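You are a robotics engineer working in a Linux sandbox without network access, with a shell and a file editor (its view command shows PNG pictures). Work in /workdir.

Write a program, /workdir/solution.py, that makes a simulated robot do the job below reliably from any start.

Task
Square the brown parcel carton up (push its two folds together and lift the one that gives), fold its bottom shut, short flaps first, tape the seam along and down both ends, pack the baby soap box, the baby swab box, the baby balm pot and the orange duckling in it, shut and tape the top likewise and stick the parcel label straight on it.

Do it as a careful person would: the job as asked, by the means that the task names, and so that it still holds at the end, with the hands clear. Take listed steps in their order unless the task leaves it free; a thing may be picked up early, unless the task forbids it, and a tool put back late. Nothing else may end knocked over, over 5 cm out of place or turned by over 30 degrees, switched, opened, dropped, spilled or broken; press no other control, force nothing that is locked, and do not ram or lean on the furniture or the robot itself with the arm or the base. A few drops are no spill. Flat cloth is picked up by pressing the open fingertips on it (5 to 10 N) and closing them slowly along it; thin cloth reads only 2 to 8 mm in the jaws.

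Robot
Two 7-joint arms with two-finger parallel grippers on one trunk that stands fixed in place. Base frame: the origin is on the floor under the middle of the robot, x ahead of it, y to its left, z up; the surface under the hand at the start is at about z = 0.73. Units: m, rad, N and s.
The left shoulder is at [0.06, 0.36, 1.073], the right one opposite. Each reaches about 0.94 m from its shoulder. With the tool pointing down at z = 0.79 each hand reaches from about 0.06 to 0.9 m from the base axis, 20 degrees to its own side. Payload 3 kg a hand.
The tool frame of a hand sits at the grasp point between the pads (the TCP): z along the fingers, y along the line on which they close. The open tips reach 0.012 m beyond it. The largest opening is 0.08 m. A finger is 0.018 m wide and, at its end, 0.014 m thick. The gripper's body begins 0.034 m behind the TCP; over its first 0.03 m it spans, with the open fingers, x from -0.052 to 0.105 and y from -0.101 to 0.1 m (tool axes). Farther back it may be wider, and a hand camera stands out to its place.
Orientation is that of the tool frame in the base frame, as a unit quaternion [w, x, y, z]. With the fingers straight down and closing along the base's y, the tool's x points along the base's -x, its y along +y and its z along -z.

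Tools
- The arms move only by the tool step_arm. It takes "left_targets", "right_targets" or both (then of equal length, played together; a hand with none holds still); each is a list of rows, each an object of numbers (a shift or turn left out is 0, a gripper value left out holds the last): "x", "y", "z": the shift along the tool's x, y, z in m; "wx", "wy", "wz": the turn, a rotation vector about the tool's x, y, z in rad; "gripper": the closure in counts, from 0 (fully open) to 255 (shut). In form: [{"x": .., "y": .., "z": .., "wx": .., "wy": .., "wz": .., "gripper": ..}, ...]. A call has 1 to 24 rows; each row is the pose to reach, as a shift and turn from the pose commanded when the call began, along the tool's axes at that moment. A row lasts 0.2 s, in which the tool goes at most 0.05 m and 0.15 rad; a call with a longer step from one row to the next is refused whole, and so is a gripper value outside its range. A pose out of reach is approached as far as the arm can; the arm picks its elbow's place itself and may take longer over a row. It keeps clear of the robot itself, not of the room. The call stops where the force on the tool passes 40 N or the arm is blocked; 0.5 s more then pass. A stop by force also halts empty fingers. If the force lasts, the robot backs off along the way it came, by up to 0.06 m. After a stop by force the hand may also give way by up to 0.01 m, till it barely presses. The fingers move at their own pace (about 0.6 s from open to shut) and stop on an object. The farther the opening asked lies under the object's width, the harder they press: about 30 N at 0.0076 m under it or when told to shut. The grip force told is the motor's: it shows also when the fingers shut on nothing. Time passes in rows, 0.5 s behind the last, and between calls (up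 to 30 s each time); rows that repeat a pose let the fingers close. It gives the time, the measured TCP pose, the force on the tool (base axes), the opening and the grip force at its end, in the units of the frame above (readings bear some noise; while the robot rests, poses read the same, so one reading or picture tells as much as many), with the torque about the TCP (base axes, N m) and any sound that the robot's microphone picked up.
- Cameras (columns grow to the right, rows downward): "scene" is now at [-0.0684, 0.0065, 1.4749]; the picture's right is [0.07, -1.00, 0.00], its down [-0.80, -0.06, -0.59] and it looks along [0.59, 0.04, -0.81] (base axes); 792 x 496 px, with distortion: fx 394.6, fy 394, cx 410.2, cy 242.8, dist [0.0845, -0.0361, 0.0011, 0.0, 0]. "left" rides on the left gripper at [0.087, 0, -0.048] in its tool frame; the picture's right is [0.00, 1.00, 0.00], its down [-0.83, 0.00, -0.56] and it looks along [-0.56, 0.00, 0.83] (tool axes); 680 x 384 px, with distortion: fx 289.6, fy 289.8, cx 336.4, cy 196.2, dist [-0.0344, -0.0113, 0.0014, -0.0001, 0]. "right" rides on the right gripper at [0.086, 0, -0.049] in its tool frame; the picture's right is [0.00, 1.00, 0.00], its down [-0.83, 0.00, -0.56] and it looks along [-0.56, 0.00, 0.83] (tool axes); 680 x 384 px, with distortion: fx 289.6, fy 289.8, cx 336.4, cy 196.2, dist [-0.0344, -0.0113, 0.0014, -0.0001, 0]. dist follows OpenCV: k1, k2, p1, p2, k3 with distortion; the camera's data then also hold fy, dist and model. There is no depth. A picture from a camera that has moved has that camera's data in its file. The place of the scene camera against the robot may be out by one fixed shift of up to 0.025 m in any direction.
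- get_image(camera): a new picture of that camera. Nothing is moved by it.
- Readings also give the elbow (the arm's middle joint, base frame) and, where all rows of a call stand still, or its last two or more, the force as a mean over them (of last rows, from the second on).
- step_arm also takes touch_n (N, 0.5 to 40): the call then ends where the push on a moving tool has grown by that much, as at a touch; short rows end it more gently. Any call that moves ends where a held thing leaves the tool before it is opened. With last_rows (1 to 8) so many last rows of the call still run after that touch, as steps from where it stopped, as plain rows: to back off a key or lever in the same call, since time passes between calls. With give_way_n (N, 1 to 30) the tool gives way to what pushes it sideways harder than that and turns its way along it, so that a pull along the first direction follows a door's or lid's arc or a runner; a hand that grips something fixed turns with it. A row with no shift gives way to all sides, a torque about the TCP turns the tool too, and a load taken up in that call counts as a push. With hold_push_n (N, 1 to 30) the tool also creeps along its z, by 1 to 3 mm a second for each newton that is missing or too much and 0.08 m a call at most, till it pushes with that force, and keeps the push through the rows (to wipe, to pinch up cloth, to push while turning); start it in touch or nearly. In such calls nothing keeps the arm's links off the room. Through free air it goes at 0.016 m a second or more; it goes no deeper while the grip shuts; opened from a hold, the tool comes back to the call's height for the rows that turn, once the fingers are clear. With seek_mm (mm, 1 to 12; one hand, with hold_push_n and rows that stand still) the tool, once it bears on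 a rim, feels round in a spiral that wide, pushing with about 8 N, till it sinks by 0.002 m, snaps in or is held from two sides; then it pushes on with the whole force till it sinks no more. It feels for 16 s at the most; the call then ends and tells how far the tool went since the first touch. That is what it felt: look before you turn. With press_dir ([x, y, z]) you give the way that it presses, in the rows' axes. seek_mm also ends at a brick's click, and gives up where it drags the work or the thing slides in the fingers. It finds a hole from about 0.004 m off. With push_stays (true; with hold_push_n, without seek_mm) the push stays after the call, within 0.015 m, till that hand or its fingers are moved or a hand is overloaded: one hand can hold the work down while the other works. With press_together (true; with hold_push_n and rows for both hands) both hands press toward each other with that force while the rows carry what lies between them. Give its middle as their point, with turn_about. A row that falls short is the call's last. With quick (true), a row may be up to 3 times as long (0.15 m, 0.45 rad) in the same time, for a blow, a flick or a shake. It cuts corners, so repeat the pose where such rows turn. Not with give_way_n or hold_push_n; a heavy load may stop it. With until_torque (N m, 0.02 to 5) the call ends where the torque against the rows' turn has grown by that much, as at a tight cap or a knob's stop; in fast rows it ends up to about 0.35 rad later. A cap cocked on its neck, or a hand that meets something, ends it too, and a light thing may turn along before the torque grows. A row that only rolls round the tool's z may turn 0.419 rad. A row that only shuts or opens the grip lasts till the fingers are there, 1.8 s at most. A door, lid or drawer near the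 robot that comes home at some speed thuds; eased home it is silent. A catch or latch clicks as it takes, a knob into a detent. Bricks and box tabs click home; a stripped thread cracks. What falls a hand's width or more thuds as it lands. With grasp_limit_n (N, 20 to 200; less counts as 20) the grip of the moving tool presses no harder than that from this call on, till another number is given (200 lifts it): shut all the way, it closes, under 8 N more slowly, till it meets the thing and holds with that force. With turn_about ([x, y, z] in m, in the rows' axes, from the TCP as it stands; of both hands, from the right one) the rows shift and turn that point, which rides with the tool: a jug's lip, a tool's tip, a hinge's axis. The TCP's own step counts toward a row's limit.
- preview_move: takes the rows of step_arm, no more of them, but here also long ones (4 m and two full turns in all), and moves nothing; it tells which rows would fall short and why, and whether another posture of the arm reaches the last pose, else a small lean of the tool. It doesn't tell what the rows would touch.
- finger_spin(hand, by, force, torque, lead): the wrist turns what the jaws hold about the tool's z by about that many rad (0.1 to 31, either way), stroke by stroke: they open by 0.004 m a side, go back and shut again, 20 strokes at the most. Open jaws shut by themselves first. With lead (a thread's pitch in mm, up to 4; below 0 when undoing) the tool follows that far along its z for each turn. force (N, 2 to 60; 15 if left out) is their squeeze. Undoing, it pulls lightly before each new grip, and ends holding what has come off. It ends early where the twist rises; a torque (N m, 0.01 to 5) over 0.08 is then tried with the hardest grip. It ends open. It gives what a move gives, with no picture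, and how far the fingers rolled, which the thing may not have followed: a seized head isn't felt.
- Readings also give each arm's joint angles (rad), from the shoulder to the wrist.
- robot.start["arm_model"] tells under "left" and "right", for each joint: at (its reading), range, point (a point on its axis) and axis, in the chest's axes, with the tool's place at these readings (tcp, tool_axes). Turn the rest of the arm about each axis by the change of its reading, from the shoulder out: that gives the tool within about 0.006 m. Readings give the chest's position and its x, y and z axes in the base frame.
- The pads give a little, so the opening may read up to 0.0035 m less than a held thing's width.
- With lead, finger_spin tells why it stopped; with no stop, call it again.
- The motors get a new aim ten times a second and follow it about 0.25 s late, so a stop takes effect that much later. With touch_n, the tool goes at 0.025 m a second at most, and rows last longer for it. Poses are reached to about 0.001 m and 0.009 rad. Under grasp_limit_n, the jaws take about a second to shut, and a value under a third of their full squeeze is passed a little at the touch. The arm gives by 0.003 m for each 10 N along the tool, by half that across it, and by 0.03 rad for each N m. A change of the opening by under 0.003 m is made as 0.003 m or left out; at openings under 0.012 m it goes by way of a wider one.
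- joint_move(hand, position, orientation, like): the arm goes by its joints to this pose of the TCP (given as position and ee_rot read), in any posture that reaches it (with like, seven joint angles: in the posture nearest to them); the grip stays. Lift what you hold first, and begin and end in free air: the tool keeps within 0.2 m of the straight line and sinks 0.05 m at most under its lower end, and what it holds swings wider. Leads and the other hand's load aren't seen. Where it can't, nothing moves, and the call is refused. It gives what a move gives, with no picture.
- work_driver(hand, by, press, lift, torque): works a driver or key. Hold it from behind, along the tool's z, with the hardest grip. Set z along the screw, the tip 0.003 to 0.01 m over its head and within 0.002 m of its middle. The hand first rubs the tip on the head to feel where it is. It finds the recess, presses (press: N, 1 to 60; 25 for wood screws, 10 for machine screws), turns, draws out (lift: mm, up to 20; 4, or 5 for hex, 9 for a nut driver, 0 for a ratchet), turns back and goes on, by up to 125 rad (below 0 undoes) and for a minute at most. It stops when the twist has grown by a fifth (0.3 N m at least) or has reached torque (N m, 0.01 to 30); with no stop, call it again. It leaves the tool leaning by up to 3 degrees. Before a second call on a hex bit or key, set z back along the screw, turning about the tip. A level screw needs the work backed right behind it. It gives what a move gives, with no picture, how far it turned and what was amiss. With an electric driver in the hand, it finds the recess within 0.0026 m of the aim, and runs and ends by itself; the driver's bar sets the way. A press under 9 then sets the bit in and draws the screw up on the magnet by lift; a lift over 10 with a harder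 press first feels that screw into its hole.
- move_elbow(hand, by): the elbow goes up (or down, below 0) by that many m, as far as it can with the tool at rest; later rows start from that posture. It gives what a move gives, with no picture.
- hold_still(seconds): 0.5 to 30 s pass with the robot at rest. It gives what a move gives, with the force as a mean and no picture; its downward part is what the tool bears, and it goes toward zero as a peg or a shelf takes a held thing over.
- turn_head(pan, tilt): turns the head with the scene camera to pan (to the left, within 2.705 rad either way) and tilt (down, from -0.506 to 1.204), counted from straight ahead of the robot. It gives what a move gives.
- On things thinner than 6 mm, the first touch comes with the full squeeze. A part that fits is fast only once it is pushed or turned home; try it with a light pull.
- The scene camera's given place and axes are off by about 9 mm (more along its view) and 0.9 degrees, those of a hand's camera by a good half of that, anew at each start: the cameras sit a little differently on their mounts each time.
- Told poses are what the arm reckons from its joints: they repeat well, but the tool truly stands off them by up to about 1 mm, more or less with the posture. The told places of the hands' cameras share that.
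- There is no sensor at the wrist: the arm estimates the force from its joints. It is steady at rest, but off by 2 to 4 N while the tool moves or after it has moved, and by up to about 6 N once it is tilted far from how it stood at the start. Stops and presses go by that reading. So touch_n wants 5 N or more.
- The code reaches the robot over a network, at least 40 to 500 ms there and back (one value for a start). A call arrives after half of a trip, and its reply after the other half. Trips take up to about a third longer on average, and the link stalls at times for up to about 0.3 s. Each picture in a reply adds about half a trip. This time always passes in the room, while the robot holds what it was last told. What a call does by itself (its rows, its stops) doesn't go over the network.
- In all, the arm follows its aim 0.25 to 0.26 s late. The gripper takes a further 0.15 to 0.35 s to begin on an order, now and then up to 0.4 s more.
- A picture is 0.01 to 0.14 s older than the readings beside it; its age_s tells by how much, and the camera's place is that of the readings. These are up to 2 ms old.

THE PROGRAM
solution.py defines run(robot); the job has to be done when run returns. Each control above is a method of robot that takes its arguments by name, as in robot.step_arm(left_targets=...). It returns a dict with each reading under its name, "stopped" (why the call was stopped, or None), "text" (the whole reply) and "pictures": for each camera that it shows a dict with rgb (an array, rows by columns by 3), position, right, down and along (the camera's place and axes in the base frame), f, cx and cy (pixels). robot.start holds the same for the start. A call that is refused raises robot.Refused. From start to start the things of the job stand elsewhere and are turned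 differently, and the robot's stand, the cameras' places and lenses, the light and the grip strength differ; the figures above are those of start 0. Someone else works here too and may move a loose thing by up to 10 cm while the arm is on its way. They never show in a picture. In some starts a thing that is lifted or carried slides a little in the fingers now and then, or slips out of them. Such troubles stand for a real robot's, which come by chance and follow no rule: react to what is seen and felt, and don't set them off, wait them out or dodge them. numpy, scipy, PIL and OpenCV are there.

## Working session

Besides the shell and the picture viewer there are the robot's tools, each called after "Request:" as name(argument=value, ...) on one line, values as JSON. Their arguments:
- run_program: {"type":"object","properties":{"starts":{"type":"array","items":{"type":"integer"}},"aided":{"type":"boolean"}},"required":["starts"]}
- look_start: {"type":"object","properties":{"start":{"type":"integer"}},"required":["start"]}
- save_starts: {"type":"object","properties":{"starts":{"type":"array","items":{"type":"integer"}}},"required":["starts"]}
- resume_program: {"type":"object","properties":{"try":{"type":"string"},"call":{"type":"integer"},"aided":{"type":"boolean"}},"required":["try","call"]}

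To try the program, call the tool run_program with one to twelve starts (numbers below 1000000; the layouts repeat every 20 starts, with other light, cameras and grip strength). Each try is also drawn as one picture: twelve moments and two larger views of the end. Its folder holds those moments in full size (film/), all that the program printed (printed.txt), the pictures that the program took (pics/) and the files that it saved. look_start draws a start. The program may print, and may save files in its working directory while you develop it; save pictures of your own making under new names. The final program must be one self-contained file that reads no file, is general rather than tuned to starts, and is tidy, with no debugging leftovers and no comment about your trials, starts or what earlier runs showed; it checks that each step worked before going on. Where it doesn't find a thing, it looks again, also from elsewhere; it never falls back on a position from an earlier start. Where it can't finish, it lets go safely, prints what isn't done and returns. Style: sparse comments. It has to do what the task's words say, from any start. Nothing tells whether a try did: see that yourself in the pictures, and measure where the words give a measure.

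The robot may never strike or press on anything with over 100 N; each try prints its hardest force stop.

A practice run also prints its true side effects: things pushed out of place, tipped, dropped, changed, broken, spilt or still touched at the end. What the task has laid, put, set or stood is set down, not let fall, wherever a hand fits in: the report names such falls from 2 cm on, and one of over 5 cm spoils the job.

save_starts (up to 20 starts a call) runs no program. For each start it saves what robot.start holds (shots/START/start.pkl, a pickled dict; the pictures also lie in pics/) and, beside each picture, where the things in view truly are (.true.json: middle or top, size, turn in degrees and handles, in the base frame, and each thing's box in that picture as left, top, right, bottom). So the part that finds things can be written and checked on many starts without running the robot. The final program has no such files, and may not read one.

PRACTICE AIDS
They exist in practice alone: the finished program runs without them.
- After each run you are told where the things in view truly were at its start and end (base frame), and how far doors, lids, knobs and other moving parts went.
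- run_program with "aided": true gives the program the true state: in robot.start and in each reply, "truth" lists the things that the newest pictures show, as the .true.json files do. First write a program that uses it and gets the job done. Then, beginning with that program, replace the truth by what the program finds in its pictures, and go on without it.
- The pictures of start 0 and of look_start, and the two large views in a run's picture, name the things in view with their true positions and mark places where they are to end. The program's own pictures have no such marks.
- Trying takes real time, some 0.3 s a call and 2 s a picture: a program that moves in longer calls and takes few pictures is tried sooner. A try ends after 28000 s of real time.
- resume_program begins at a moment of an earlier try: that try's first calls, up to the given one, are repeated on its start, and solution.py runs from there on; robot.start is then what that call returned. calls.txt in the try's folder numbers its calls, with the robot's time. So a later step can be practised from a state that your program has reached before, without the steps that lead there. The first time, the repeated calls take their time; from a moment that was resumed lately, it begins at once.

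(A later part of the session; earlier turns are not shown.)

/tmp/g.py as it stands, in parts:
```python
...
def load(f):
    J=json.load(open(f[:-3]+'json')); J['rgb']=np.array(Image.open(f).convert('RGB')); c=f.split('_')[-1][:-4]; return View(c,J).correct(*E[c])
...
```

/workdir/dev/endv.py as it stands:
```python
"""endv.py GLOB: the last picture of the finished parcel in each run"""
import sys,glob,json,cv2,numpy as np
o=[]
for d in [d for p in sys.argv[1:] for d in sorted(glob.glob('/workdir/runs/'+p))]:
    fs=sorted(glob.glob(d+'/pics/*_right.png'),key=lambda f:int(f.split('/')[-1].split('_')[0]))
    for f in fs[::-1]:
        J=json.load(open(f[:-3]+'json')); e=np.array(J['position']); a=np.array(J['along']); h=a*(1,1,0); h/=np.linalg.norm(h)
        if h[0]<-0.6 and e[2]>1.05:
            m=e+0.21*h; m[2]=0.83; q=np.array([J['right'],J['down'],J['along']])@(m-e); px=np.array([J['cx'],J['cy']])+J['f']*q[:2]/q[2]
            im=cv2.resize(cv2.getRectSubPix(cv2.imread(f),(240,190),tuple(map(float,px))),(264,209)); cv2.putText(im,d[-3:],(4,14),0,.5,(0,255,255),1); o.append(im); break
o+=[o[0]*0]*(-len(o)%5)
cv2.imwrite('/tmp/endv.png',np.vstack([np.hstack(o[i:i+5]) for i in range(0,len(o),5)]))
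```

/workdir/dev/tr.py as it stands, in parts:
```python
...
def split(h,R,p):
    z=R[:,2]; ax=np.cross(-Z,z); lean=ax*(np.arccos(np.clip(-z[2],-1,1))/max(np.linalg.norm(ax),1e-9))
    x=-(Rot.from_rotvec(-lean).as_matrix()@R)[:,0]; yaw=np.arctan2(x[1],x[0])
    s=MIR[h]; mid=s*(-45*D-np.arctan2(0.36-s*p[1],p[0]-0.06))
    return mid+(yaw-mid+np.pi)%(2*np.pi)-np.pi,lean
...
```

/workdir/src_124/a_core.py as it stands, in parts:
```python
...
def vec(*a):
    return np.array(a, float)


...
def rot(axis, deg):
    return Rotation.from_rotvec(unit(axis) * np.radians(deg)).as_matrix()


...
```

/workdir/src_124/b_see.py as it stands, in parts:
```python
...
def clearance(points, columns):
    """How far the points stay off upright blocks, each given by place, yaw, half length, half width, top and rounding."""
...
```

Request:
resume_program(try="109_start213", call=505, aided=true)

```text
start 213: the program ran to its end; ended at 1403 s after 69 calls; force stops 0; side effects: none; picture: runs/132_start213/film.png
truly, at the start (base frame, m): brown parcel carton middle [0.405, -0.237, 0.732], turned 31.0 degrees; baby soap box middle [0.452, 0.322, 0.754], turned -102.0 degrees; brown parcel carton inside top [0.431, -0.28, 0.808], turned 31.0 degrees; baby swab box middle [0.354, 0.225, 0.759], turned -92.0 degrees; baby balm pot middle [0.364, 0.331, 0.758], turned 174.0 degrees; orange duckling middle [0.441, 0.216, 0.761], turned 104.0 degrees; parcel label middle [0.588, 0.157, 0.805], turned -108.0 degrees; label feeder middle [0.613, 0.149, 0.767], turned -108.0 degrees; gift board middle [0.404, 0.272, 0.734], turned 174.0 degrees; brown parcel carton back bottom flap middle [0.582, -0.242, 0.741], turned to 0.0 degrees (shut 90.0, open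 0.0); brown parcel carton back wall middle [0.534, -0.161, 0.741], turned to 178.0 degrees (shut 90.0, open 0.0); brown parcel carton front bottom flap middle [0.453, -0.318, 0.732], turned to 0.0 degrees (shut 90.0, open 0.0); brown parcel carton left bottom flap middle [0.425, -0.33, 0.738], turned to 0.0 degrees (shut 90.0, open 0.0); brown parcel carton left wall middle [0.379, -0.253, 0.738], turned to 2.0 degrees (shut 90.0, open 0.0); brown parcel carton back top flap middle [0.486, -0.08, 0.741], turned to 0.0 degrees (shut 90.0, open 0.0); brown parcel carton right top flap middle [0.514, -0.068, 0.734], turned to -0.0 degrees (shut 90.0, open 0.0)
truly, at the end (base frame, m): brown parcel carton middle [0.525, -0.229, 0.787], turned -150.0 degrees; baby balm pot middle [0.472, -0.142, 0.785], turned 110.0 degrees; orange duckling middle [0.505, -0.198, 0.802], turned -89.0 degrees; parcel label middle [0.588, 0.157, 0.805], turned -108.0 degrees; brown parcel carton left top flap middle [0.546, -0.129, 0.839], turned to 89.9 degrees (shut 90.0, open 0.0); brown parcel carton front top flap middle [0.506, -0.196, 0.843], turned to 90.2 degrees (shut 90.0, open 0.0); brown parcel carton left wall middle [0.578, -0.11, 0.787], turned to 88.9 degrees (shut 90.0, open 0.0); brown parcel carton back top flap middle [0.465, -0.13, 0.843], turned to 90.2 degrees (shut 90.0, open 0.0); brown parcel carton right top flap middle [0.426, -0.197, 0.839], turned to 89.9 degrees (shut 90.0, open 0.0); brown parcel carton back wall middle [0.446, -0.097, 0.787], turned to 91.1 degrees (shut 90.0, open 0.0); brown parcel carton left bottom flap middle [0.546, -0.129, 0.735], turned to 89.7 degrees (shut 90.0, open 0.0); parcel leaflet middle [0.864, -0.107, 0.863], turned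 -85.0 degrees; brown parcel carton right wall middle [0.393, -0.216, 0.787], turned to 88.9 degrees (shut 90.0, open 0.0); label feeder middle [0.613, 0.149, 0.767], turned -108.0 degrees; gift board middle [0.404, 0.272, 0.734], turned 174.0 degrees
truly, parts that move: brown parcel carton back bottom flap turns from 90 (shut) to 0 (open) degrees: 0 at the start, -25.7 to 90.3 on the way, 90 at the end; brown parcel carton back wall turns from 90 (shut) to 0 (open) degrees: 178 at the start, 45 to 178 on the way, 91.1 at the end; brown parcel carton front bottom flap turns from 90 (shut) to 0 (open) degrees: 0 at the start, -0.5 to 90.3 on the way, 90 at the end; brown parcel carton left bottom flap turns from 90 (shut) to 0 (open) degrees: 0 at the start, 0 to 113.9 on the way, 89.7 at the end; brown parcel carton left wall turns from 90 (shut) to 0 (open) degrees: 2 at the start, 2 to 135 on the way, 88.9 at the end; brown parcel carton back top flap turns from 90 (shut) to 0 (open) degrees: 0 at the start, -80.2 to 90.3 on the way, 90.2 at the end; brown parcel carton right top flap turns from 90 (shut) to 0 (open) degrees: -0 at the start, -81.2 to 113 on the way, 89.9 at the end; brown parcel carton left top flap turns from 90 (shut) to 0 (open) degrees: 0 at the start, -80.6 to 111.7 on the way, 89.9 at the end
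```

```bash
cd /workdir && python3 dev/tp.py 22 '132_*' | tr '|' '\n'; python3 dev/ez.py '132_*'; cat runs/132_start213/printed.txt
```

```text
start213 
 540 r 145.7 -2.4 -20.6 F 0 0 c 0.0 op 22.1 [43.9] 
 541 r 133.3 -1.6 -50.1 F -1 -0 c 0.0 op 22.1 [43.7] 
 542 r 113.4 -0.5 3.2 F 2 1 c -1.9 op 22.4 [44.3] 
 543 r 86.5 -0.7 14.5 F 0 6 c -1.9 op 22.1 [43.7] 
 544 r 85.1 0.9 14.6 F 0 7 c -0.5 op 22.1 [44.2] 
 545 r 84.9 0.6 14.6 F -0 7 c -0.5 op 22.1 [44.2] 
 546 r 84.7 0.8 14.5 F 0 7 c -0.5 op 22.1 [43.8] 
 547 r 51.2 2.3 14.3 F -1 11 c -0.5 op 22.1 [43.9] 
 548 r 0.6 1.0 14.3 F 1 8 c -0.5 op 22.1 [44.4] 
 549 r -48.5 0.9 14.5 F 1 7 c -0.5 op 22.1 [43.5] 
 550 r -99.0 0.2 14.2 F 0 8 c -0.5 op 22.1 [43.5] 
 551 r -128.1 0.0 2.8 F -1 -0 c -0.5 op 22.1 [44.0] 
 552 r -133.0 -1.0 -17.9 F 0 -1 c -0.5 op 22.1 [44.2] 
 553 r -122.9 3.4 -55.9 F -12 2 c 2.6 op 21.9 [44.1] 
 554 r -154.7 1.3 -42.8 F -1 -1 c 2.6 op 22.1 [44.1] 
 555 r -166.3 2.1 15.1 F -1 -1 c 2.6 op 22.1 [44.1]
```

View /tmp/ez.png

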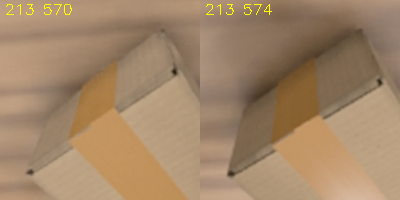

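```bash
cd /workdir && python3 - <<'EOF'
import glob,pickle
exec(open('/workdir/src/a_core.py').read()+open('/workdir/src/b_see.py').read())
seen={}
for f in sorted(glob.glob('runs/*/state_1_*.pkl'),reverse=True):
    s=int(f.split('start')[1].split('/')[0])%20
    if s in seen: continue
    A=pickle.load(open(f,'rb'))['attrs']
    if 'board' not in A: continue
    b=(*A['board'],0)[:6]
    r=[]
    for d in (0.455,0.475):
        r.append(next((a for a in range(25,5,-1) if clearance((vec(0.06,-0.36,0)+d*rot(Z,a)@X)[None],[b])>0.15),6))
    seen[s]=r
print(sorted(seen.items()))
EOF
./mk.sh final && python3 -m pyflakes solution.py 2>/dev/null; awk 'length>130' solution.py | wc -l; diff old/final_124.py solution.py
```

```text
[(0, [25, 25]), (1, [16, 17]), (2, [25, 25]), (3, [25, 25]), (4, [25, 25]), (5, [25, 25]), (6, [25, 25]), (7, [25, 25]), (8, [25, 25]), (9, [25, 25]), (10, [21, 19]), (11, [25, 25]), (12, [25, 25]), (13, [25, 25]), (14, [25, 25]), (15, [23, 22]), (16, [25, 25]), (17, [25, 25]), (18, [25, 25]), (19, [25, 25])]
4
955c955
<         self.tape_spot = first_clear([vec(0.06, -0.36, 0) + 0.455 * rot(Z, a) @ X for a in range(25, 5, -1)])
---
>         self.tape_spot = first_clear([vec(0.06, -0.36, 0) + 0.475 * rot(Z, a) @ X for a in range(25, 5, -1)])
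1438,1439c1438,1439
<         roll((0.05, 0.02, 0, 0.25), (0.15, 0.02, -5, 0.1), (0.14, -0.02, -10), speed=0.18, spin=40)
<         roll((0.13, -0.048, -18), speed=0.08, spin=35)
---
>         roll((0.05, 0.02, 0, 0.25), (0.15, 0.02, 0, 0.1), (0.145, -0.02, 0), speed=0.18, spin=40)
>         roll((0.135, -0.05, 7), speed=0.08, spin=35)
1441,1444c1441,1442
<         roll((0.108, -0.048, -18), speed=0.025)
<         # In a weak grip the gun gives instead of the arm, and it presses only while it is pushed ever farther in.
<         more = np.interp((self.arms.pose('right')[0] - self.arms.aim['right'][0]) @ u, (0.004, 0.009), (0.012, 0.001))
<         roll((0.108 - more, -0.008, -18), (0.111, 0.003, -15), speed=0.025, spin=25)
---
>         # The gun gives in the jaws: it presses on a wall only while it is pushed ever farther in.
>         roll((0.109, -0.05, 7), (0.101, -0.042, 7), (0.094, -0.008, 7), (0.111, 0.003, 7), speed=0.025)
1446c1444
<             roll((0.112, 0.014, -10), (0.106, 0.019, 2), (0.098, 0.015, 12), (0.085, 0.013, 14), speed=0.025, spin=25)
---
>             roll((0.112, 0.014, 7), (0.106, 0.019, 11), (0.098, 0.015, 14), (0.085, 0.013, 14), speed=0.025)
1458,1459c1456,1457
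<         roll((-0.122, -0.018, 55), (-0.119, -0.028, 55), (more / 2 - 0.118, -0.054, 55))
<         roll((-0.13, -0.054, 55), (-0.145, -0.05, 45), (-0.155, -0.04, 30), (-0.16, 0, 15), (-0.17, 0.04, 10))
---
>         roll((-0.128, -0.018, 66), (-0.121, -0.018, 66), (-0.118, -0.028, 66), (-0.114, -0.054, 66))
>         roll((-0.13, -0.054, 60), (-0.145, -0.05, 45), (-0.155, -0.04, 30), (-0.16, 0, 15), (-0.17, 0.04, 10))
```

Request:
run_program(starts=[240,241,242,243,244,245,246,247,248,249])

```text
start 240: the program ran to its end; ended at 1506 s after 708 calls; force stops 0; side effects: none; picture: runs/133_start240/film.png
truly, at the start (base frame, m): brown parcel carton middle [0.424, -0.065, 0.732], turned -23.0 degrees; baby soap box middle [0.461, 0.292, 0.754], turned -127.0 degrees; brown parcel carton inside top [0.405, -0.111, 0.808], turned -23.0 degrees; baby swab box middle [0.33, 0.246, 0.759], turned -117.0 degrees; baby balm pot middle [0.385, 0.338, 0.758], turned 149.0 degrees; orange duckling middle [0.405, 0.201, 0.761], turned 79.0 degrees; parcel label middle [0.627, 0.282, 0.805], turned -103.0 degrees; label feeder middle [0.652, 0.277, 0.767], turned -103.0 degrees; brown parcel carton left wall middle [0.396, -0.053, 0.738], turned to 2.0 degrees (shut 90.0, open 0.0); brown parcel carton back wall middle [0.562, -0.124, 0.741], turned to 178.0 degrees (shut 90.0, open 0.0); brown parcel carton left top flap middle [0.432, 0.03, 0.738], turned to 0.0 degrees (shut 90.0, open 0.0); brown parcel carton front top flap middle [0.461, 0.021, 0.732], turned to 0.0 degrees (shut 90.0, open 0.0); brown parcel carton back top flap middle [0.599, -0.038, 0.741], turned to 0.0 degrees (shut 90.0, open 0.0); brown parcel carton left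 bottom flap middle [0.361, -0.136, 0.738], turned to 0.0 degrees (shut 90.0, open 0.0); brown parcel carton front bottom flap middle [0.387, -0.151, 0.732], turned to 0.0 degrees (shut 90.0, open 0.0); brown parcel carton back bottom flap middle [0.525, -0.21, 0.741], turned to 0.0 degrees (shut 90.0, open 0.0)
truly, at the end (base frame, m): brown parcel carton middle [0.438, -0.23, 0.787], turned 165.0 degrees; parcel label middle [0.472, -0.129, 0.845], turned -106.0 degrees; blue tape gun middle [0.422, -0.375, 0.759], turned 1.0 degrees
truly, parts that move: brown parcel carton left wall turns from 90 (shut) to 0 (open) degrees: 2 at the start, 2 to 135 on the way, 89.8 at the end; brown parcel carton back wall turns from 90 (shut) to 0 (open) degrees: 178 at the start, 45 to 178 on the way, 90.2 at the end; brown parcel carton left top flap turns from 90 (shut) to 0 (open) degrees: 0 at the start, -80.5 to 113.2 on the way, 89.9 at the end; brown parcel carton front top flap turns from 90 (shut) to 0 (open) degrees: 0 at the start, -80 to 90.3 on the way, 90.2 at the end; brown parcel carton back top flap turns from 90 (shut) to 0 (open) degrees: 0 at the start, -80 to 90.3 on the way, 90.2 at the end; brown parcel carton left bottom flap turns from 90 (shut) to 0 (open) degrees: 0 at the start, 0 to 113.5 on the way, 89.7 at the end; brown parcel carton front bottom flap turns from 90 (shut) to 0 (open) degrees: 0 at the start, -0.5 to 90.3 on the way, 90 at the end; brown parcel carton back bottom flap turns from 90 (shut) to 0 (open) degrees: 0 at the start, -15.2 to 90.3 on the way, 90 at the end
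While trying to pack the baby balm pot: stopped in row 4 (left hand): the held thing left the tool; the commanded pose is now the measured one
The parcel is packed, taped and labelled.

start 241: the program ran to its end; ended at 1958 s after 804 calls; force stops 0; side effects: none; picture: runs/133_start241/film.png
truly, at the start (base frame, m): brown parcel carton middle [0.42, -0.332, 0.732], turned -24.0 degrees; baby soap box middle [0.4, 0.111, 0.754], turned -51.0 degrees; brown parcel carton inside top [0.4, -0.378, 0.808], turned -24.0 degrees; baby swab box middle [0.413, -0.027, 0.759], turned -41.0 degrees; baby balm pot middle [0.337, 0.049, 0.758], turned -135.0 degrees; orange duckling middle [0.475, 0.035, 0.761], turned 155.0 degrees; parcel label middle [0.617, 0.084, 0.805], turned -96.0 degrees; label feeder middle [0.642, 0.081, 0.767], turned -96.0 degrees; blue tape gun middle [0.422, -0.579, 0.759], turned -1.0 degrees; brown parcel carton back bottom flap middle [0.52, -0.479, 0.741], turned to 0.0 degrees (shut 90.0, open 0.0); brown parcel carton front bottom flap middle [0.382, -0.418, 0.732], turned to 0.0 degrees (shut 90.0, open 0.0); gift board middle [0.408, 0.042, 0.734], turned -135.0 degrees; brown parcel carton left bottom flap middle [0.357, -0.402, 0.738], turned to 0.0 degrees (shut 90.0, open 0.0); brown parcel carton back wall middle [0.558, -0.393, 0.741], turned to 178.0 degrees (shut 90.0, open 0.0); brown parcel carton left wall middle [0.393, -0.32, 0.738], turned to 2.0 degrees (shut 90.0, open 0.0); brown parcel carton left top flap middle [0.429, -0.238, 0.738], turned to 0.0 degrees (shut 90.0, open 0.0)
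truly, at the end (base frame, m): brown parcel carton middle [0.44, -0.314, 0.789], turned 165.0 degrees; parcel label middle [0.471, -0.21, 0.846], turned -105.0 degrees; blue tape gun middle [0.422, -0.578, 0.759], turned 0.0 degrees; brown parcel carton front top flap middle [0.45, -0.277, 0.844], turned to 89.3 degrees (shut 90.0, open 0.0)
truly, parts that move: brown parcel carton back bottom flap turns from 90 (shut) to 0 (open) degrees: 0 at the start, -19.7 to 90.3 on the way, 89.6 at the end; brown parcel carton front bottom flap turns from 90 (shut) to 0 (open) degrees: 0 at the start, -0.3 to 90.3 on the way, 89.6 at the end; brown parcel carton left bottom flap turns from 90 (shut) to 0 (open) degrees: 0 at the start, 0 to 112.2 on the way, 89.7 at the end; brown parcel carton back wall turns from 90 (shut) to 0 (open) degrees: 178 at the start, 45 to 178 on the way, 90.2 at the end; brown parcel carton left wall turns from 90 (shut) to 0 (open) degrees: 2 at the start, 2 to 135 on the way, 89.8 at the end; brown parcel carton left top flap turns from 90 (shut) to 0 (open) degrees: 0 at the start, -81.4 to 112.7 on the way, 89.7 at the end; brown parcel carton back top flap turns from 90 (shut) to 0 (open) degrees: 0 at the start, -78.8 to 90.3 on the way, 89.4 at the end; brown parcel carton front top flap turns from 90 (shut) to 0 (open) degrees: 0 at the start, -82.1 to 90.3 on the way, 89.3 at the end
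While trying to tape the bottom: stopped in row 5 (right hand): the held thing left the tool; the commanded pose is now the measured one
While trying to tape the top: stopped in row 13 (right hand): the held thing left the tool; the commanded pose is now the measured one
While trying to tape the top: stopped in row 7 (right hand): the held thing left the tool; the commanded pose is now the measured one
The parcel is packed, taped and labelled.

start 242: the program ran to its end; ended at 1781 s after 778 calls; force stops 0; side effects: none; picture: runs/133_start242/film.png
truly, at the start (base frame, m): brown parcel carton middle [0.546, -0.271, 0.732], turned 28.0 degrees; baby soap box middle [0.502, 0.198, 0.754], turned 25.0 degrees; brown parcel carton inside top [0.57, -0.315, 0.808], turned 28.0 degrees; baby swab box middle [0.639, 0.177, 0.759], turned 35.0 degrees; baby balm pot middle [0.547, 0.122, 0.758], turned -59.0 degrees; orange duckling middle [0.594, 0.253, 0.761], turned -129.0 degrees; parcel label middle [0.81, 0.045, 0.805], turned -84.0 degrees; brown parcel carton left bottom flap middle [0.562, -0.365, 0.738], turned to 0.0 degrees (shut 90.0, open 0.0); brown parcel carton front bottom flap middle [0.591, -0.354, 0.732], turned to 0.0 degrees (shut 90.0, open 0.0); gift board middle [0.571, 0.189, 0.734], turned -59.0 degrees; brown parcel carton left wall middle [0.52, -0.285, 0.738], turned to 2.0 degrees (shut 90.0, open 0.0); brown parcel carton back bottom flap middle [0.723, -0.283, 0.741], turned to 0.0 degrees (shut 90.0, open 0.0); brown parcel carton back wall middle [0.678, -0.2, 0.741], turned to 178.0 degrees (shut 90.0, open 0.0); brown parcel carton left top flap middle [0.477, -0.206, 0.738], turned to 0.0 degrees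 (shut 90.0, open 0.0); brown parcel carton front top flap middle [0.502, -0.189, 0.732], turned to 0.0 degrees (shut 90.0, open 0.0); brown parcel carton back top flap middle [0.634, -0.118, 0.741], turned to 0.0 degrees (shut 90.0, open 0.0)
truly, at the end (base frame, m): brown parcel carton middle [0.455, -0.23, 0.787], turned 165.0 degrees; parcel label middle [0.485, -0.128, 0.845], turned -105.0 degrees; blue tape gun middle [0.584, -0.584, 0.759], turned -1.0 degrees
truly, parts that move: brown parcel carton left bottom flap turns from 90 (shut) to 0 (open) degrees: 0 at the start, 0 to 113.7 on the way, 89.7 at the end; brown parcel carton front bottom flap turns from 90 (shut) to 0 (open) degrees: 0 at the start, 0 to 90.3 on the way, 90 at the end; brown parcel carton left wall turns from 90 (shut) to 0 (open) degrees: 2 at the start, 2 to 135 on the way, 89.6 at the end; brown parcel carton back bottom flap turns from 90 (shut) to 0 (open) degrees: 0 at the start, -14.3 to 90.3 on the way, 90 at the end; brown parcel carton back wall turns from 90 (shut) to 0 (open) degrees: 178 at the start, 45 to 178 on the way, 90.4 at the end; brown parcel carton left top flap turns from 90 (shut) to 0 (open) degrees: 0 at the start, -80.9 to 111.4 on the way, 89.9 at the end; brown parcel carton front top flap turns from 90 (shut) to 0 (open) degrees: 0 at the start, -79.6 to 90.3 on the way, 90.1 at the end; brown parcel carton back top flap turns from 90 (shut) to 0 (open) degrees: 0 at the start, -80.1 to 90.3 on the way, 90.2 at the end
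While trying to pack the baby soap box: the carton has been moved
While trying to pack the baby soap box: the baby soap box has been moved
The parcel is packed, taped and labelled.

start 243: the program ran to its end; ended at 1624 s after 778 calls; force stops 0; side effects: none; picture: runs/133_start243/film.png
truly, at the start (base frame, m): brown parcel carton middle [0.449, -0.151, 0.732], turned 6.0 degrees; baby soap box middle [0.328, 0.264, 0.754], turned 49.0 degrees; brown parcel carton inside top [0.454, -0.201, 0.808], turned 6.0 degrees; baby swab box middle [0.462, 0.3, 0.759], turned 59.0 degrees; baby balm pot middle [0.4, 0.213, 0.758], turned -35.0 degrees; orange duckling middle [0.39, 0.351, 0.761], turned -105.0 degrees; parcel label middle [0.613, 0.196, 0.805], turned -104.0 degrees; brown parcel carton back wall middle [0.599, -0.137, 0.741], turned to 178.0 degrees (shut 90.0, open 0.0); brown parcel carton back bottom flap middle [0.608, -0.23, 0.741], turned to 0.0 degrees (shut 90.0, open 0.0); brown parcel carton front bottom flap middle [0.459, -0.245, 0.732], turned to 0.0 degrees (shut 90.0, open 0.0); brown parcel carton back top flap middle [0.589, -0.043, 0.741], turned to 0.0 degrees (shut 90.0, open 0.0); brown parcel carton left wall middle [0.419, -0.154, 0.738], turned to 2.0 degrees (shut 90.0, open 0.0); brown parcel carton left bottom flap middle [0.428, -0.244, 0.738], turned to 0.0 degrees (shut 90.0, open 0.0); brown parcel carton front top flap middle [0.44, -0.058, 0.732], turned to 0.0 degrees (shut 90.0, open 0.0); brown parcel carton left top flap middle [0.411, -0.065, 0.738], turned to 0.0 degrees (shut 90.0, open 0.0); parcel leaflet middle [0.829, -0.249, 0.863], turned -98.0 degrees
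truly, at the end (base frame, m): brown parcel carton middle [0.443, -0.229, 0.787], turned 165.0 degrees; parcel label middle [0.475, -0.128, 0.845], turned -105.0 degrees; blue tape gun middle [0.419, -0.456, 0.759], turned -6.0 degrees; gift board middle [0.395, 0.284, 0.734], turned -35.0 degrees
truly, parts that move: brown parcel carton back wall turns from 90 (shut) to 0 (open) degrees: 178 at the start, 45 to 178 on the way, 90.3 at the end; brown parcel carton back bottom flap turns from 90 (shut) to 0 (open) degrees: 0 at the start, -14.6 to 90.3 on the way, 90 at the end; brown parcel carton front bottom flap turns from 90 (shut) to 0 (open) degrees: 0 at the start, -0.5 to 90.3 on the way, 90 at the end; brown parcel carton back top flap turns from 90 (shut) to 0 (open) degrees: 0 at the start, -79.8 to 90.3 on the way, 90.2 at the end; brown parcel carton left wall turns from 90 (shut) to 0 (open) degrees: 2 at the start, 2 to 135 on the way, 89.7 at the end; brown parcel carton left bottom flap turns from 90 (shut) to 0 (open) degrees: 0 at the start, 0 to 112.3 on the way, 89.7 at the end; brown parcel carton front top flap turns from 90 (shut) to 0 (open) degrees: 0 at the start, -79.5 to 90.3 on the way, 90.1 at the end; brown parcel carton left top flap turns from 90 (shut) to 0 (open) degrees: 0 at the start, -79.9 to 110.5 on the way, 89.8 at the end
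While trying to pack the baby swab box: stopped in row 4 (left hand): the held thing left the tool; the commanded pose is now the measured one
While trying to tape the top: stopped in row 6 (right hand): the held thing left the tool; the commanded pose is now the measured one
The parcel is packed, taped and labelled.

start 244: the program ran to its end; ended at 1394 s after 682 calls; force stops 0; side effects: none; picture: runs/133_start244/film.png
truly, at the start (base frame, m): brown parcel carton middle [0.494, -0.246, 0.732], turned 9.0 degrees; baby soap box middle [0.547, 0.275, 0.754], turned -97.0 degrees; brown parcel carton inside top [0.502, -0.295, 0.808], turned 9.0 degrees; baby swab box middle [0.457, 0.17, 0.759], turned -87.0 degrees; baby balm pot middle [0.459, 0.277, 0.758], turned 179.0 degrees; orange duckling middle [0.545, 0.168, 0.761], turned 109.0 degrees; parcel label middle [0.697, 0.198, 0.805], turned -92.0 degrees; label feeder middle [0.723, 0.198, 0.767], turned -92.0 degrees; brown parcel carton left wall middle [0.465, -0.251, 0.738], turned to 2.0 degrees (shut 90.0, open 0.0); gift board middle [0.503, 0.221, 0.734], turned 179.0 degrees; brown parcel carton left top flap middle [0.45, -0.162, 0.738], turned to 0.0 degrees (shut 90.0, open 0.0); brown parcel carton front top flap middle [0.479, -0.154, 0.732], turned to 0.0 degrees (shut 90.0, open 0.0); brown parcel carton left bottom flap middle [0.479, -0.34, 0.738], turned to 0.0 degrees (shut 90.0, open 0.0); brown parcel carton front bottom flap middle [0.51, -0.339, 0.732], turned to 0.0 degrees (shut 90.0, open 0.0); brown parcel carton back wall middle [0.642, -0.222, 0.741], turned to 178.0 degrees (shut 90.0, open 0.0); brown parcel carton back top flap middle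 [0.627, -0.129, 0.741], turned to 0.0 degrees (shut 90.0, open 0.0)
truly, at the end (base frame, m): brown parcel carton middle [0.442, -0.232, 0.787], turned 165.0 degrees; parcel label middle [0.47, -0.128, 0.845], turned -105.0 degrees; blue tape gun middle [0.538, -0.476, 0.759], turned 1.0 degrees
truly, parts that move: brown parcel carton left wall turns from 90 (shut) to 0 (open) degrees: 2 at the start, 2 to 135 on the way, 89.7 at the end; brown parcel carton left top flap turns from 90 (shut) to 0 (open) degrees: 0 at the start, -80.6 to 108.8 on the way, 89.9 at the end; brown parcel carton front top flap turns from 90 (shut) to 0 (open) degrees: 0 at the start, -79.7 to 90.3 on the way, 90.1 at the end; brown parcel carton left bottom flap turns from 90 (shut) to 0 (open) degrees: 0 at the start, 0 to 113.5 on the way, 89.7 at the end; brown parcel carton front bottom flap turns from 90 (shut) to 0 (open) degrees: 0 at the start, -0.4 to 90.3 on the way, 90 at the end; brown parcel carton back wall turns from 90 (shut) to 0 (open) degrees: 178 at the start, 45 to 178 on the way, 90.3 at the end; brown parcel carton back top flap turns from 90 (shut) to 0 (open) degrees: 0 at the start, -79.9 to 90.3 on the way, 90.2 at the end; brown parcel carton right top flap turns from 90 (shut) to 0 (open) degrees: -0 at the start, -80.4 to 116.9 on the way, 89.9 at the end
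The parcel is packed, taped and labelled.

start 245: the program ran to its end; ended at 1521 s after 651 calls; force stops 0; side effects: none; picture: runs/133_start245/film.png
truly, at the start (base frame, m): brown parcel carton middle [0.363, -0.131, 0.732], turned 0.0 degrees; baby soap box middle [0.385, 0.268, 0.754], turned -38.0 degrees; brown parcel carton inside top [0.363, -0.18, 0.808], turned 0.0 degrees; baby swab box middle [0.43, 0.137, 0.759], turned -28.0 degrees; baby balm pot middle [0.339, 0.194, 0.758], turned -122.0 degrees; orange duckling middle [0.476, 0.212, 0.761], turned 168.0 degrees; parcel label middle [0.613, 0.176, 0.805], turned -76.0 degrees; label feeder middle [0.638, 0.182, 0.767], turned -76.0 degrees; brown parcel carton back bottom flap middle [0.513, -0.225, 0.741], turned to 0.0 degrees (shut 90.0, open 0.0); brown parcel carton back wall middle [0.513, -0.131, 0.741], turned to 178.0 degrees (shut 90.0, open 0.0); brown parcel carton front bottom flap middle [0.363, -0.224, 0.732], turned to 0.0 degrees (shut 90.0, open 0.0); brown parcel carton left bottom flap middle [0.333, -0.22, 0.738], turned to 0.0 degrees (shut 90.0, open 0.0); blue tape gun middle [0.435, -0.472, 0.759], turned -11.0 degrees; gift board middle [0.409, 0.203, 0.734], turned -122.0 degrees; brown parcel carton left wall middle [0.333, -0.13, 0.738], turned to 2.0 degrees (shut 90.0, open 0.0); brown parcel carton back top flap middle [0.513, -0.037, 0.741], turned to 0.0 degrees (shut 90.0, open 0.0)
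truly, at the end (base frame, m): brown parcel carton middle [0.444, -0.23, 0.787], turned 165.0 degrees; parcel label middle [0.476, -0.129, 0.845], turned -106.0 degrees; blue tape gun middle [0.436, -0.472, 0.759], turned -11.0 degrees
truly, parts that move: brown parcel carton back bottom flap turns from 90 (shut) to 0 (open) degrees: 0 at the start, -24.9 to 90.3 on the way, 90 at the end; brown parcel carton back wall turns from 90 (shut) to 0 (open) degrees: 178 at the start, 45 to 178 on the way, 90.5 at the end; brown parcel carton front bottom flap turns from 90 (shut) to 0 (open) degrees: 0 at the start, 0 to 90.3 on the way, 90 at the end; brown parcel carton left bottom flap turns from 90 (shut) to 0 (open) degrees: 0 at the start, 0 to 113 on the way, 89.7 at the end; brown parcel carton left wall turns from 90 (shut) to 0 (open) degrees: 2 at the start, 2 to 135 on the way, 89.5 at the end; brown parcel carton back top flap turns from 90 (shut) to 0 (open) degrees: 0 at the start, -80.5 to 90.3 on the way, 90.2 at the end; brown parcel carton right top flap turns from 90 (shut) to 0 (open) degrees: -0 at the start, -80.4 to 113.3 on the way, 89.9 at the end; brown parcel carton front top flap turns from 90 (shut) to 0 (open) degrees: 0 at the start, -79.3 to 90.3 on the way, 90.1 at the end
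The parcel is packed, taped and labelled.

start 246: the program ran to its end; ended at 1839 s after 741 calls; force stops 0; side effects: none; picture: runs/133_start246/film.png
truly, at the start (base frame, m): brown parcel carton middle [0.532, -0.016, 0.732], turned -10.0 degrees; baby soap box middle [0.502, 0.373, 0.754], turned -58.0 degrees; brown parcel carton inside top [0.523, -0.065, 0.808], turned -10.0 degrees; baby swab box middle [0.499, 0.234, 0.759], turned -48.0 degrees; baby balm pot middle [0.433, 0.318, 0.758], turned -142.0 degrees; orange duckling middle [0.569, 0.289, 0.761], turned 148.0 degrees; parcel label middle [0.717, 0.199, 0.805], turned -74.0 degrees; brown parcel carton left bottom flap middle [0.486, -0.099, 0.738], turned to 0.0 degrees (shut 90.0, open 0.0); brown parcel carton left wall middle [0.502, -0.011, 0.738], turned to 2.0 degrees (shut 90.0, open 0.0); brown parcel carton front bottom flap middle [0.515, -0.108, 0.732], turned to 0.0 degrees (shut 90.0, open 0.0); brown parcel carton left top flap middle [0.518, 0.078, 0.738], turned to 0.0 degrees (shut 90.0, open 0.0); brown parcel carton front top flap middle [0.549, 0.076, 0.732], turned to 0.0 degrees (shut 90.0, open 0.0); gift board middle [0.503, 0.303, 0.734], turned -142.0 degrees; brown parcel carton back bottom flap middle [0.662, -0.136, 0.741], turned to 0.0 degrees (shut 90.0, open 0.0); brown parcel carton back wall middle [0.679, -0.043, 0.741], turned to 178.0 degrees (shut 90.0, open 0.0); brown parcel carton back top flap middle [0.696, 0.049, 0.741], turned to 0.0 degrees (shut 90.0, open 0.0)
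truly, at the end (base frame, m): brown parcel carton middle [0.442, -0.229, 0.787], turned 165.0 degrees; parcel label middle [0.472, -0.127, 0.845], turned -105.0 degrees; gift board middle [0.503, 0.303, 0.734], turned -142.0 degrees; blue tape gun middle [0.57, -0.414, 0.759], turned -22.0 degrees
truly, parts that move: brown parcel carton left bottom flap turns from 90 (shut) to 0 (open) degrees: 0 at the start, 0 to 114 on the way, 89.7 at the end; brown parcel carton left wall turns from 90 (shut) to 0 (open) degrees: 2 at the start, 2 to 135 on the way, 89.5 at the end; brown parcel carton front bottom flap turns from 90 (shut) to 0 (open) degrees: 0 at the start, -0.6 to 90.3 on the way, 90 at the end; brown parcel carton left top flap turns from 90 (shut) to 0 (open) degrees: 0 at the start, -80.2 to 111.5 on the way, 89.9 at the end; brown parcel carton front top flap turns from 90 (shut) to 0 (open) degrees: 0 at the start, -79.8 to 90.3 on the way, 90.1 at the end; brown parcel carton back bottom flap turns from 90 (shut) to 0 (open) degrees: 0 at the start, -13.3 to 90.3 on the way, 90 at the end; brown parcel carton back wall turns from 90 (shut) to 0 (open) degrees: 178 at the start, 45 to 178 on the way, 90.5 at the end; brown parcel carton back top flap turns from 90 (shut) to 0 (open) degrees: 0 at the start, -79.1 to 90.3 on the way, 90.2 at the end
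While trying to tape the top: stopped in row 6 (right hand): the held thing left the tool; the commanded pose is now the measured one
The parcel is packed, taped and labelled.

start 247: the program ran to its end; ended at 1555 s after 651 calls; force stops 0; side effects: none; picture: runs/133_start247/film.png
truly, at the start (base frame, m): brown parcel carton middle [0.432, -0.179, 0.732], turned 21.0 degrees; baby soap box middle [0.371, 0.173, 0.754], turned 33.0 degrees; brown parcel carton inside top [0.45, -0.225, 0.808], turned 21.0 degrees; baby swab box middle [0.509, 0.172, 0.759], turned 43.0 degrees; baby balm pot middle [0.426, 0.105, 0.758], turned -51.0 degrees; orange duckling middle [0.454, 0.24, 0.761], turned -121.0 degrees; parcel label middle [0.726, 0.147, 0.805], turned -113.0 degrees; gift board middle [0.441, 0.174, 0.734], turned -51.0 degrees; label feeder middle [0.75, 0.136, 0.767], turned -113.0 degrees; brown parcel carton back top flap middle [0.539, -0.038, 0.741], turned to 0.0 degrees (shut 90.0, open 0.0); brown parcel carton left bottom flap middle [0.436, -0.274, 0.738], turned to 0.0 degrees (shut 90.0, open 0.0); brown parcel carton front bottom flap middle [0.466, -0.267, 0.732], turned to 0.0 degrees (shut 90.0, open 0.0); brown parcel carton left wall middle [0.404, -0.19, 0.738], turned to 2.0 degrees (shut 90.0, open 0.0); blue tape gun middle [0.497, -0.474, 0.759], turned 18.0 degrees; brown parcel carton back wall middle [0.572, -0.125, 0.741], turned to 178.0 degrees (shut 90.0, open 0.0); brown parcel carton back bottom flap middle [0.606, -0.213, 0.741], turned to 0.0 degrees (shut 90.0, open 0.0)
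truly, at the end (base frame, m): brown parcel carton middle [0.436, -0.228, 0.787], turned 165.0 degrees; parcel label middle [0.476, -0.13, 0.845], turned -105.0 degrees; blue tape gun middle [0.497, -0.473, 0.759], turned 18.0 degrees
truly, parts that move: brown parcel carton back top flap turns from 90 (shut) to 0 (open) degrees: 0 at the start, -79.6 to 90.3 on the way, 90.2 at the end; brown parcel carton left bottom flap turns from 90 (shut) to 0 (open) degrees: 0 at the start, 0 to 114.1 on the way, 89.7 at the end; brown parcel carton front bottom flap turns from 90 (shut) to 0 (open) degrees: 0 at the start, -0.1 to 90.3 on the way, 90 at the end; brown parcel carton left wall turns from 90 (shut) to 0 (open) degrees: 2 at the start, 2 to 135 on the way, 89.3 at the end; brown parcel carton back wall turns from 90 (shut) to 0 (open) degrees: 178 at the start, 45 to 178 on the way, 90.7 at the end; brown parcel carton back bottom flap turns from 90 (shut) to 0 (open) degrees: 0 at the start, -18.9 to 90.3 on the way, 90 at the end; brown parcel carton front top flap turns from 90 (shut) to 0 (open) degrees: 0 at the start, -79.2 to 90.3 on the way, 90.1 at the end; brown parcel carton left top flap turns from 90 (shut) to 0 (open) degrees: 0 at the start, -80.6 to 110.7 on the way, 89.9 at the end
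The parcel is packed, taped and labelled.

start 248: the program ran to its end; ended at 1595 s after 679 calls; force stops 0; side effects: none; picture: runs/133_start248/film.png
truly, at the start (base frame, m): brown parcel carton middle [0.467, -0.281, 0.732], turned -15.0 degrees; baby soap box middle [0.479, 0.072, 0.754], turned 152.0 degrees; brown parcel carton inside top [0.454, -0.329, 0.808], turned -15.0 degrees; baby swab box middle [0.413, 0.193, 0.759], turned 162.0 degrees; baby balm pot middle [0.512, 0.153, 0.758], turned 68.0 degrees; orange duckling middle [0.38, 0.112, 0.761], turned -2.0 degrees; parcel label middle [0.717, 0.096, 0.805], turned -85.0 degrees; gift board middle [0.444, 0.132, 0.734], turned 68.0 degrees; brown parcel carton left bottom flap middle [0.414, -0.36, 0.738], turned to 0.0 degrees (shut 90.0, open 0.0); brown parcel carton front bottom flap middle [0.442, -0.372, 0.732], turned to 0.0 degrees (shut 90.0, open 0.0); brown parcel carton left wall middle [0.438, -0.273, 0.738], turned to 2.0 degrees (shut 90.0, open 0.0); brown parcel carton back bottom flap middle [0.587, -0.411, 0.741], turned to 0.0 degrees (shut 90.0, open 0.0); brown parcel carton back wall middle [0.611, -0.321, 0.741], turned to 178.0 degrees (shut 90.0, open 0.0); blue tape gun middle [0.504, -0.521, 0.759], turned -26.0 degrees; brown parcel carton left top flap middle [0.461, -0.186, 0.738], turned to 0.0 degrees (shut 90.0, open 0.0); brown parcel carton front top flap middle [0.491, -0.191, 0.732], turned to 0.0 degrees (shut 90.0, open 0.0)
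truly, at the end (base frame, m): brown parcel carton middle [0.446, -0.231, 0.787], turned 165.0 degrees; parcel label middle [0.469, -0.128, 0.845], turned -106.0 degrees; blue tape gun middle [0.505, -0.521, 0.759], turned -25.0 degrees
truly, parts that move: brown parcel carton left bottom flap turns from 90 (shut) to 0 (open) degrees: 0 at the start, 0 to 112.6 on the way, 89.7 at the end; brown parcel carton front bottom flap turns from 90 (shut) to 0 (open) degrees: 0 at the start, -0.9 to 90.3 on the way, 90 at the end; brown parcel carton left wall turns from 90 (shut) to 0 (open) degrees: 2 at the start, 2 to 135 on the way, 89.2 at the end; brown parcel carton back bottom flap turns from 90 (shut) to 0 (open) degrees: 0 at the start, -14.8 to 90.3 on the way, 90 at the end; brown parcel carton back wall turns from 90 (shut) to 0 (open) degrees: 178 at the start, 45 to 178 on the way, 90.8 at the end; brown parcel carton left top flap turns from 90 (shut) to 0 (open) degrees: 0 at the start, -81.5 to 111.5 on the way, 89.9 at the end; brown parcel carton front top flap turns from 90 (shut) to 0 (open) degrees: 0 at the start, -79.4 to 90.3 on the way, 90 at the end; brown parcel carton back top flap turns from 90 (shut) to 0 (open) degrees: 0 at the start, -80.3 to 90.3 on the way, 90.2 at the end
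The parcel is packed, taped and labelled.

start 249: the program ran to its end; ended at 1487 s after 689 calls; force stops 0; side effects: none; picture: runs/133_start249/film.png
truly, at the start (base frame, m): brown parcel carton middle [0.401, -0.064, 0.732], turned -32.0 degrees; baby soap box middle [0.336, 0.271, 0.754], turned 4.0 degrees; brown parcel carton inside top [0.375, -0.106, 0.808], turned -32.0 degrees; baby swab box middle [0.457, 0.202, 0.759], turned 14.0 degrees; baby balm pot middle [0.351, 0.184, 0.758], turned -80.0 degrees; orange duckling middle [0.442, 0.288, 0.761], turned -150.0 degrees; parcel label middle [0.589, 0.231, 0.805], turned -87.0 degrees; gift board middle [0.398, 0.237, 0.734], turned -80.0 degrees; label feeder middle [0.615, 0.233, 0.767], turned -87.0 degrees; brown parcel carton left top flap middle [0.422, 0.029, 0.738], turned to 0.0 degrees (shut 90.0, open 0.0); parcel leaflet middle [0.85, -0.068, 0.863], turned -81.0 degrees; brown parcel carton front top flap middle [0.45, 0.016, 0.732], turned to 0.0 degrees (shut 90.0, open 0.0); brown parcel carton back wall middle [0.529, -0.142, 0.741], turned to 178.0 degrees (shut 90.0, open 0.0); brown parcel carton back top flap middle [0.578, -0.062, 0.741], turned to 0.0 degrees (shut 90.0, open 0.0); brown parcel carton back bottom flap middle [0.48, -0.222, 0.741], turned to 0.0 degrees (shut 90.0, open 0.0); brown parcel carton left wall middle [0.375, -0.048, 0.738], turned to 2.0 degrees (shut 90.0, open 0.0)
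truly, at the end (base frame, m): brown parcel carton middle [0.439, -0.23, 0.787], turned 165.0 degrees; parcel label middle [0.469, -0.129, 0.845], turned -105.0 degrees; blue tape gun middle [0.446, -0.415, 0.759], turned 11.0 degrees
truly, parts that move: brown parcel carton left top flap turns from 90 (shut) to 0 (open) degrees: 0 at the start, -80.6 to 110.8 on the way, 89.9 at the end; brown parcel carton front top flap turns from 90 (shut) to 0 (open) degrees: 0 at the start, -79.5 to 90.3 on the way, 90.1 at the end; brown parcel carton back wall turns from 90 (shut) to 0 (open) degrees: 178 at the start, 45 to 178 on the way, 90.3 at the end; brown parcel carton back top flap turns from 90 (shut) to 0 (open) degrees: 0 at the start, -79.6 to 90.3 on the way, 90.2 at the end; brown parcel carton back bottom flap turns from 90 (shut) to 0 (open) degrees: 0 at the start, -25.2 to 90.3 on the way, 90 at the end; brown parcel carton left wall turns from 90 (shut) to 0 (open) degrees: 2 at the start, 2 to 135 on the way, 89.7 at the end; brown parcel carton front bottom flap turns from 90 (shut) to 0 (open) degrees: 0 at the start, -0.6 to 90.3 on the way, 90 at the end; brown parcel carton left bottom flap turns from 90 (shut) to 0 (open) degrees: 0 at the start, 0 to 113 on the way, 89.7 at the end
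The parcel is packed, taped and labelled.
```

```bash
cd /workdir && cp solution.py old/final_133.py && rm -rf src_133 && cp -r src src_133 && python3 dev/fin.py '133_*' && python3 dev/endv.py '133_*'; cat dev/fin.py | head -30
```

```text
(910, 1820, 3)
"""fin.py GLOB: tape ends and contents from the pictures of runs without a log"""
import sys,json,glob,cv2,numpy as np
rows=[]
def crop(f,J,m,half,S):
    e=np.array(J['position']); q=np.array([J['right'],J['down'],J['along']])@(m-e); px=np.array([J['cx'],J['cy']])+J['f']*q[:2]/q[2]; h=int(half*J['f']/q[2])
    im=cv2.getRectSubPix(cv2.imread(f),(2*h,2*h),tuple(map(float,px))); im=cv2.resize(im,(S,S),interpolation=cv2.INTER_CUBIC); return np.uint8(255*(im/255.)**0.65)
S=130
for d in [d for p in sys.argv[1:] for d in sorted(glob.glob('/workdir/runs/'+p))]:
    o=[];last=None
    for f in sorted(glob.glob(d+'/pics/*.png'),key=lambda f:int(f.split('/')[-1].split('_')[0])):
        if 'scene' in f: continue
        J=json.load(open(f[:-3]+'json')); e=np.array(J['position']); a=np.array(J['along']); pitch=np.degrees(np.arccos(-a[2])); h=a*(1,1,0); h/=np.linalg.norm(h)+1e-9
        for cam,H in (('right',0.22),('left',0.17)):
            for rim in (0.9165,0.8435):
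                if cam in f and abs(e[2]-rim-H)<0.003 and abs(pitch-6-np.degrees(np.arctan2(0.14,H)))<1.5:
                    im=crop(f,J,e+0.14*h-(H+0.015)*np.array([0,0,1]),0.085,S); cv2.putText(im,d[-3:]+' '+f.split('/')[-1][:5],(4,14),0,.45,(0,255,255),1); o.append(im)
        if 'left' in f and abs(e[2]-1.09)<0.003 and abs(pitch-6)<1.5 and e[1]<-0.1: last=crop(f,J,e-np.array([0,0,0.3]),0.16,S)
    if last is not None: o.insert(0,last)
    rows.append(o)
rows=[o[i:i+7] for o in rows for i in range(0,len(o),7)]
C=max(map(len,rows)); B=np.zeros((S,S,3),np.uint8)
rows=[np.hstack(o+[B]*(C-len(o))) for o in rows]
if len(rows)>6:
    rows+=[rows[0]*0]*(len(rows)%2); n=len(rows)//2; G=np.hstack([np.vstack(rows[:n]),np.vstack(rows[n:])])
else: G=np.vstack(rows)
cv2.imwrite('/tmp/fin.png',G); print(G.shape)
```

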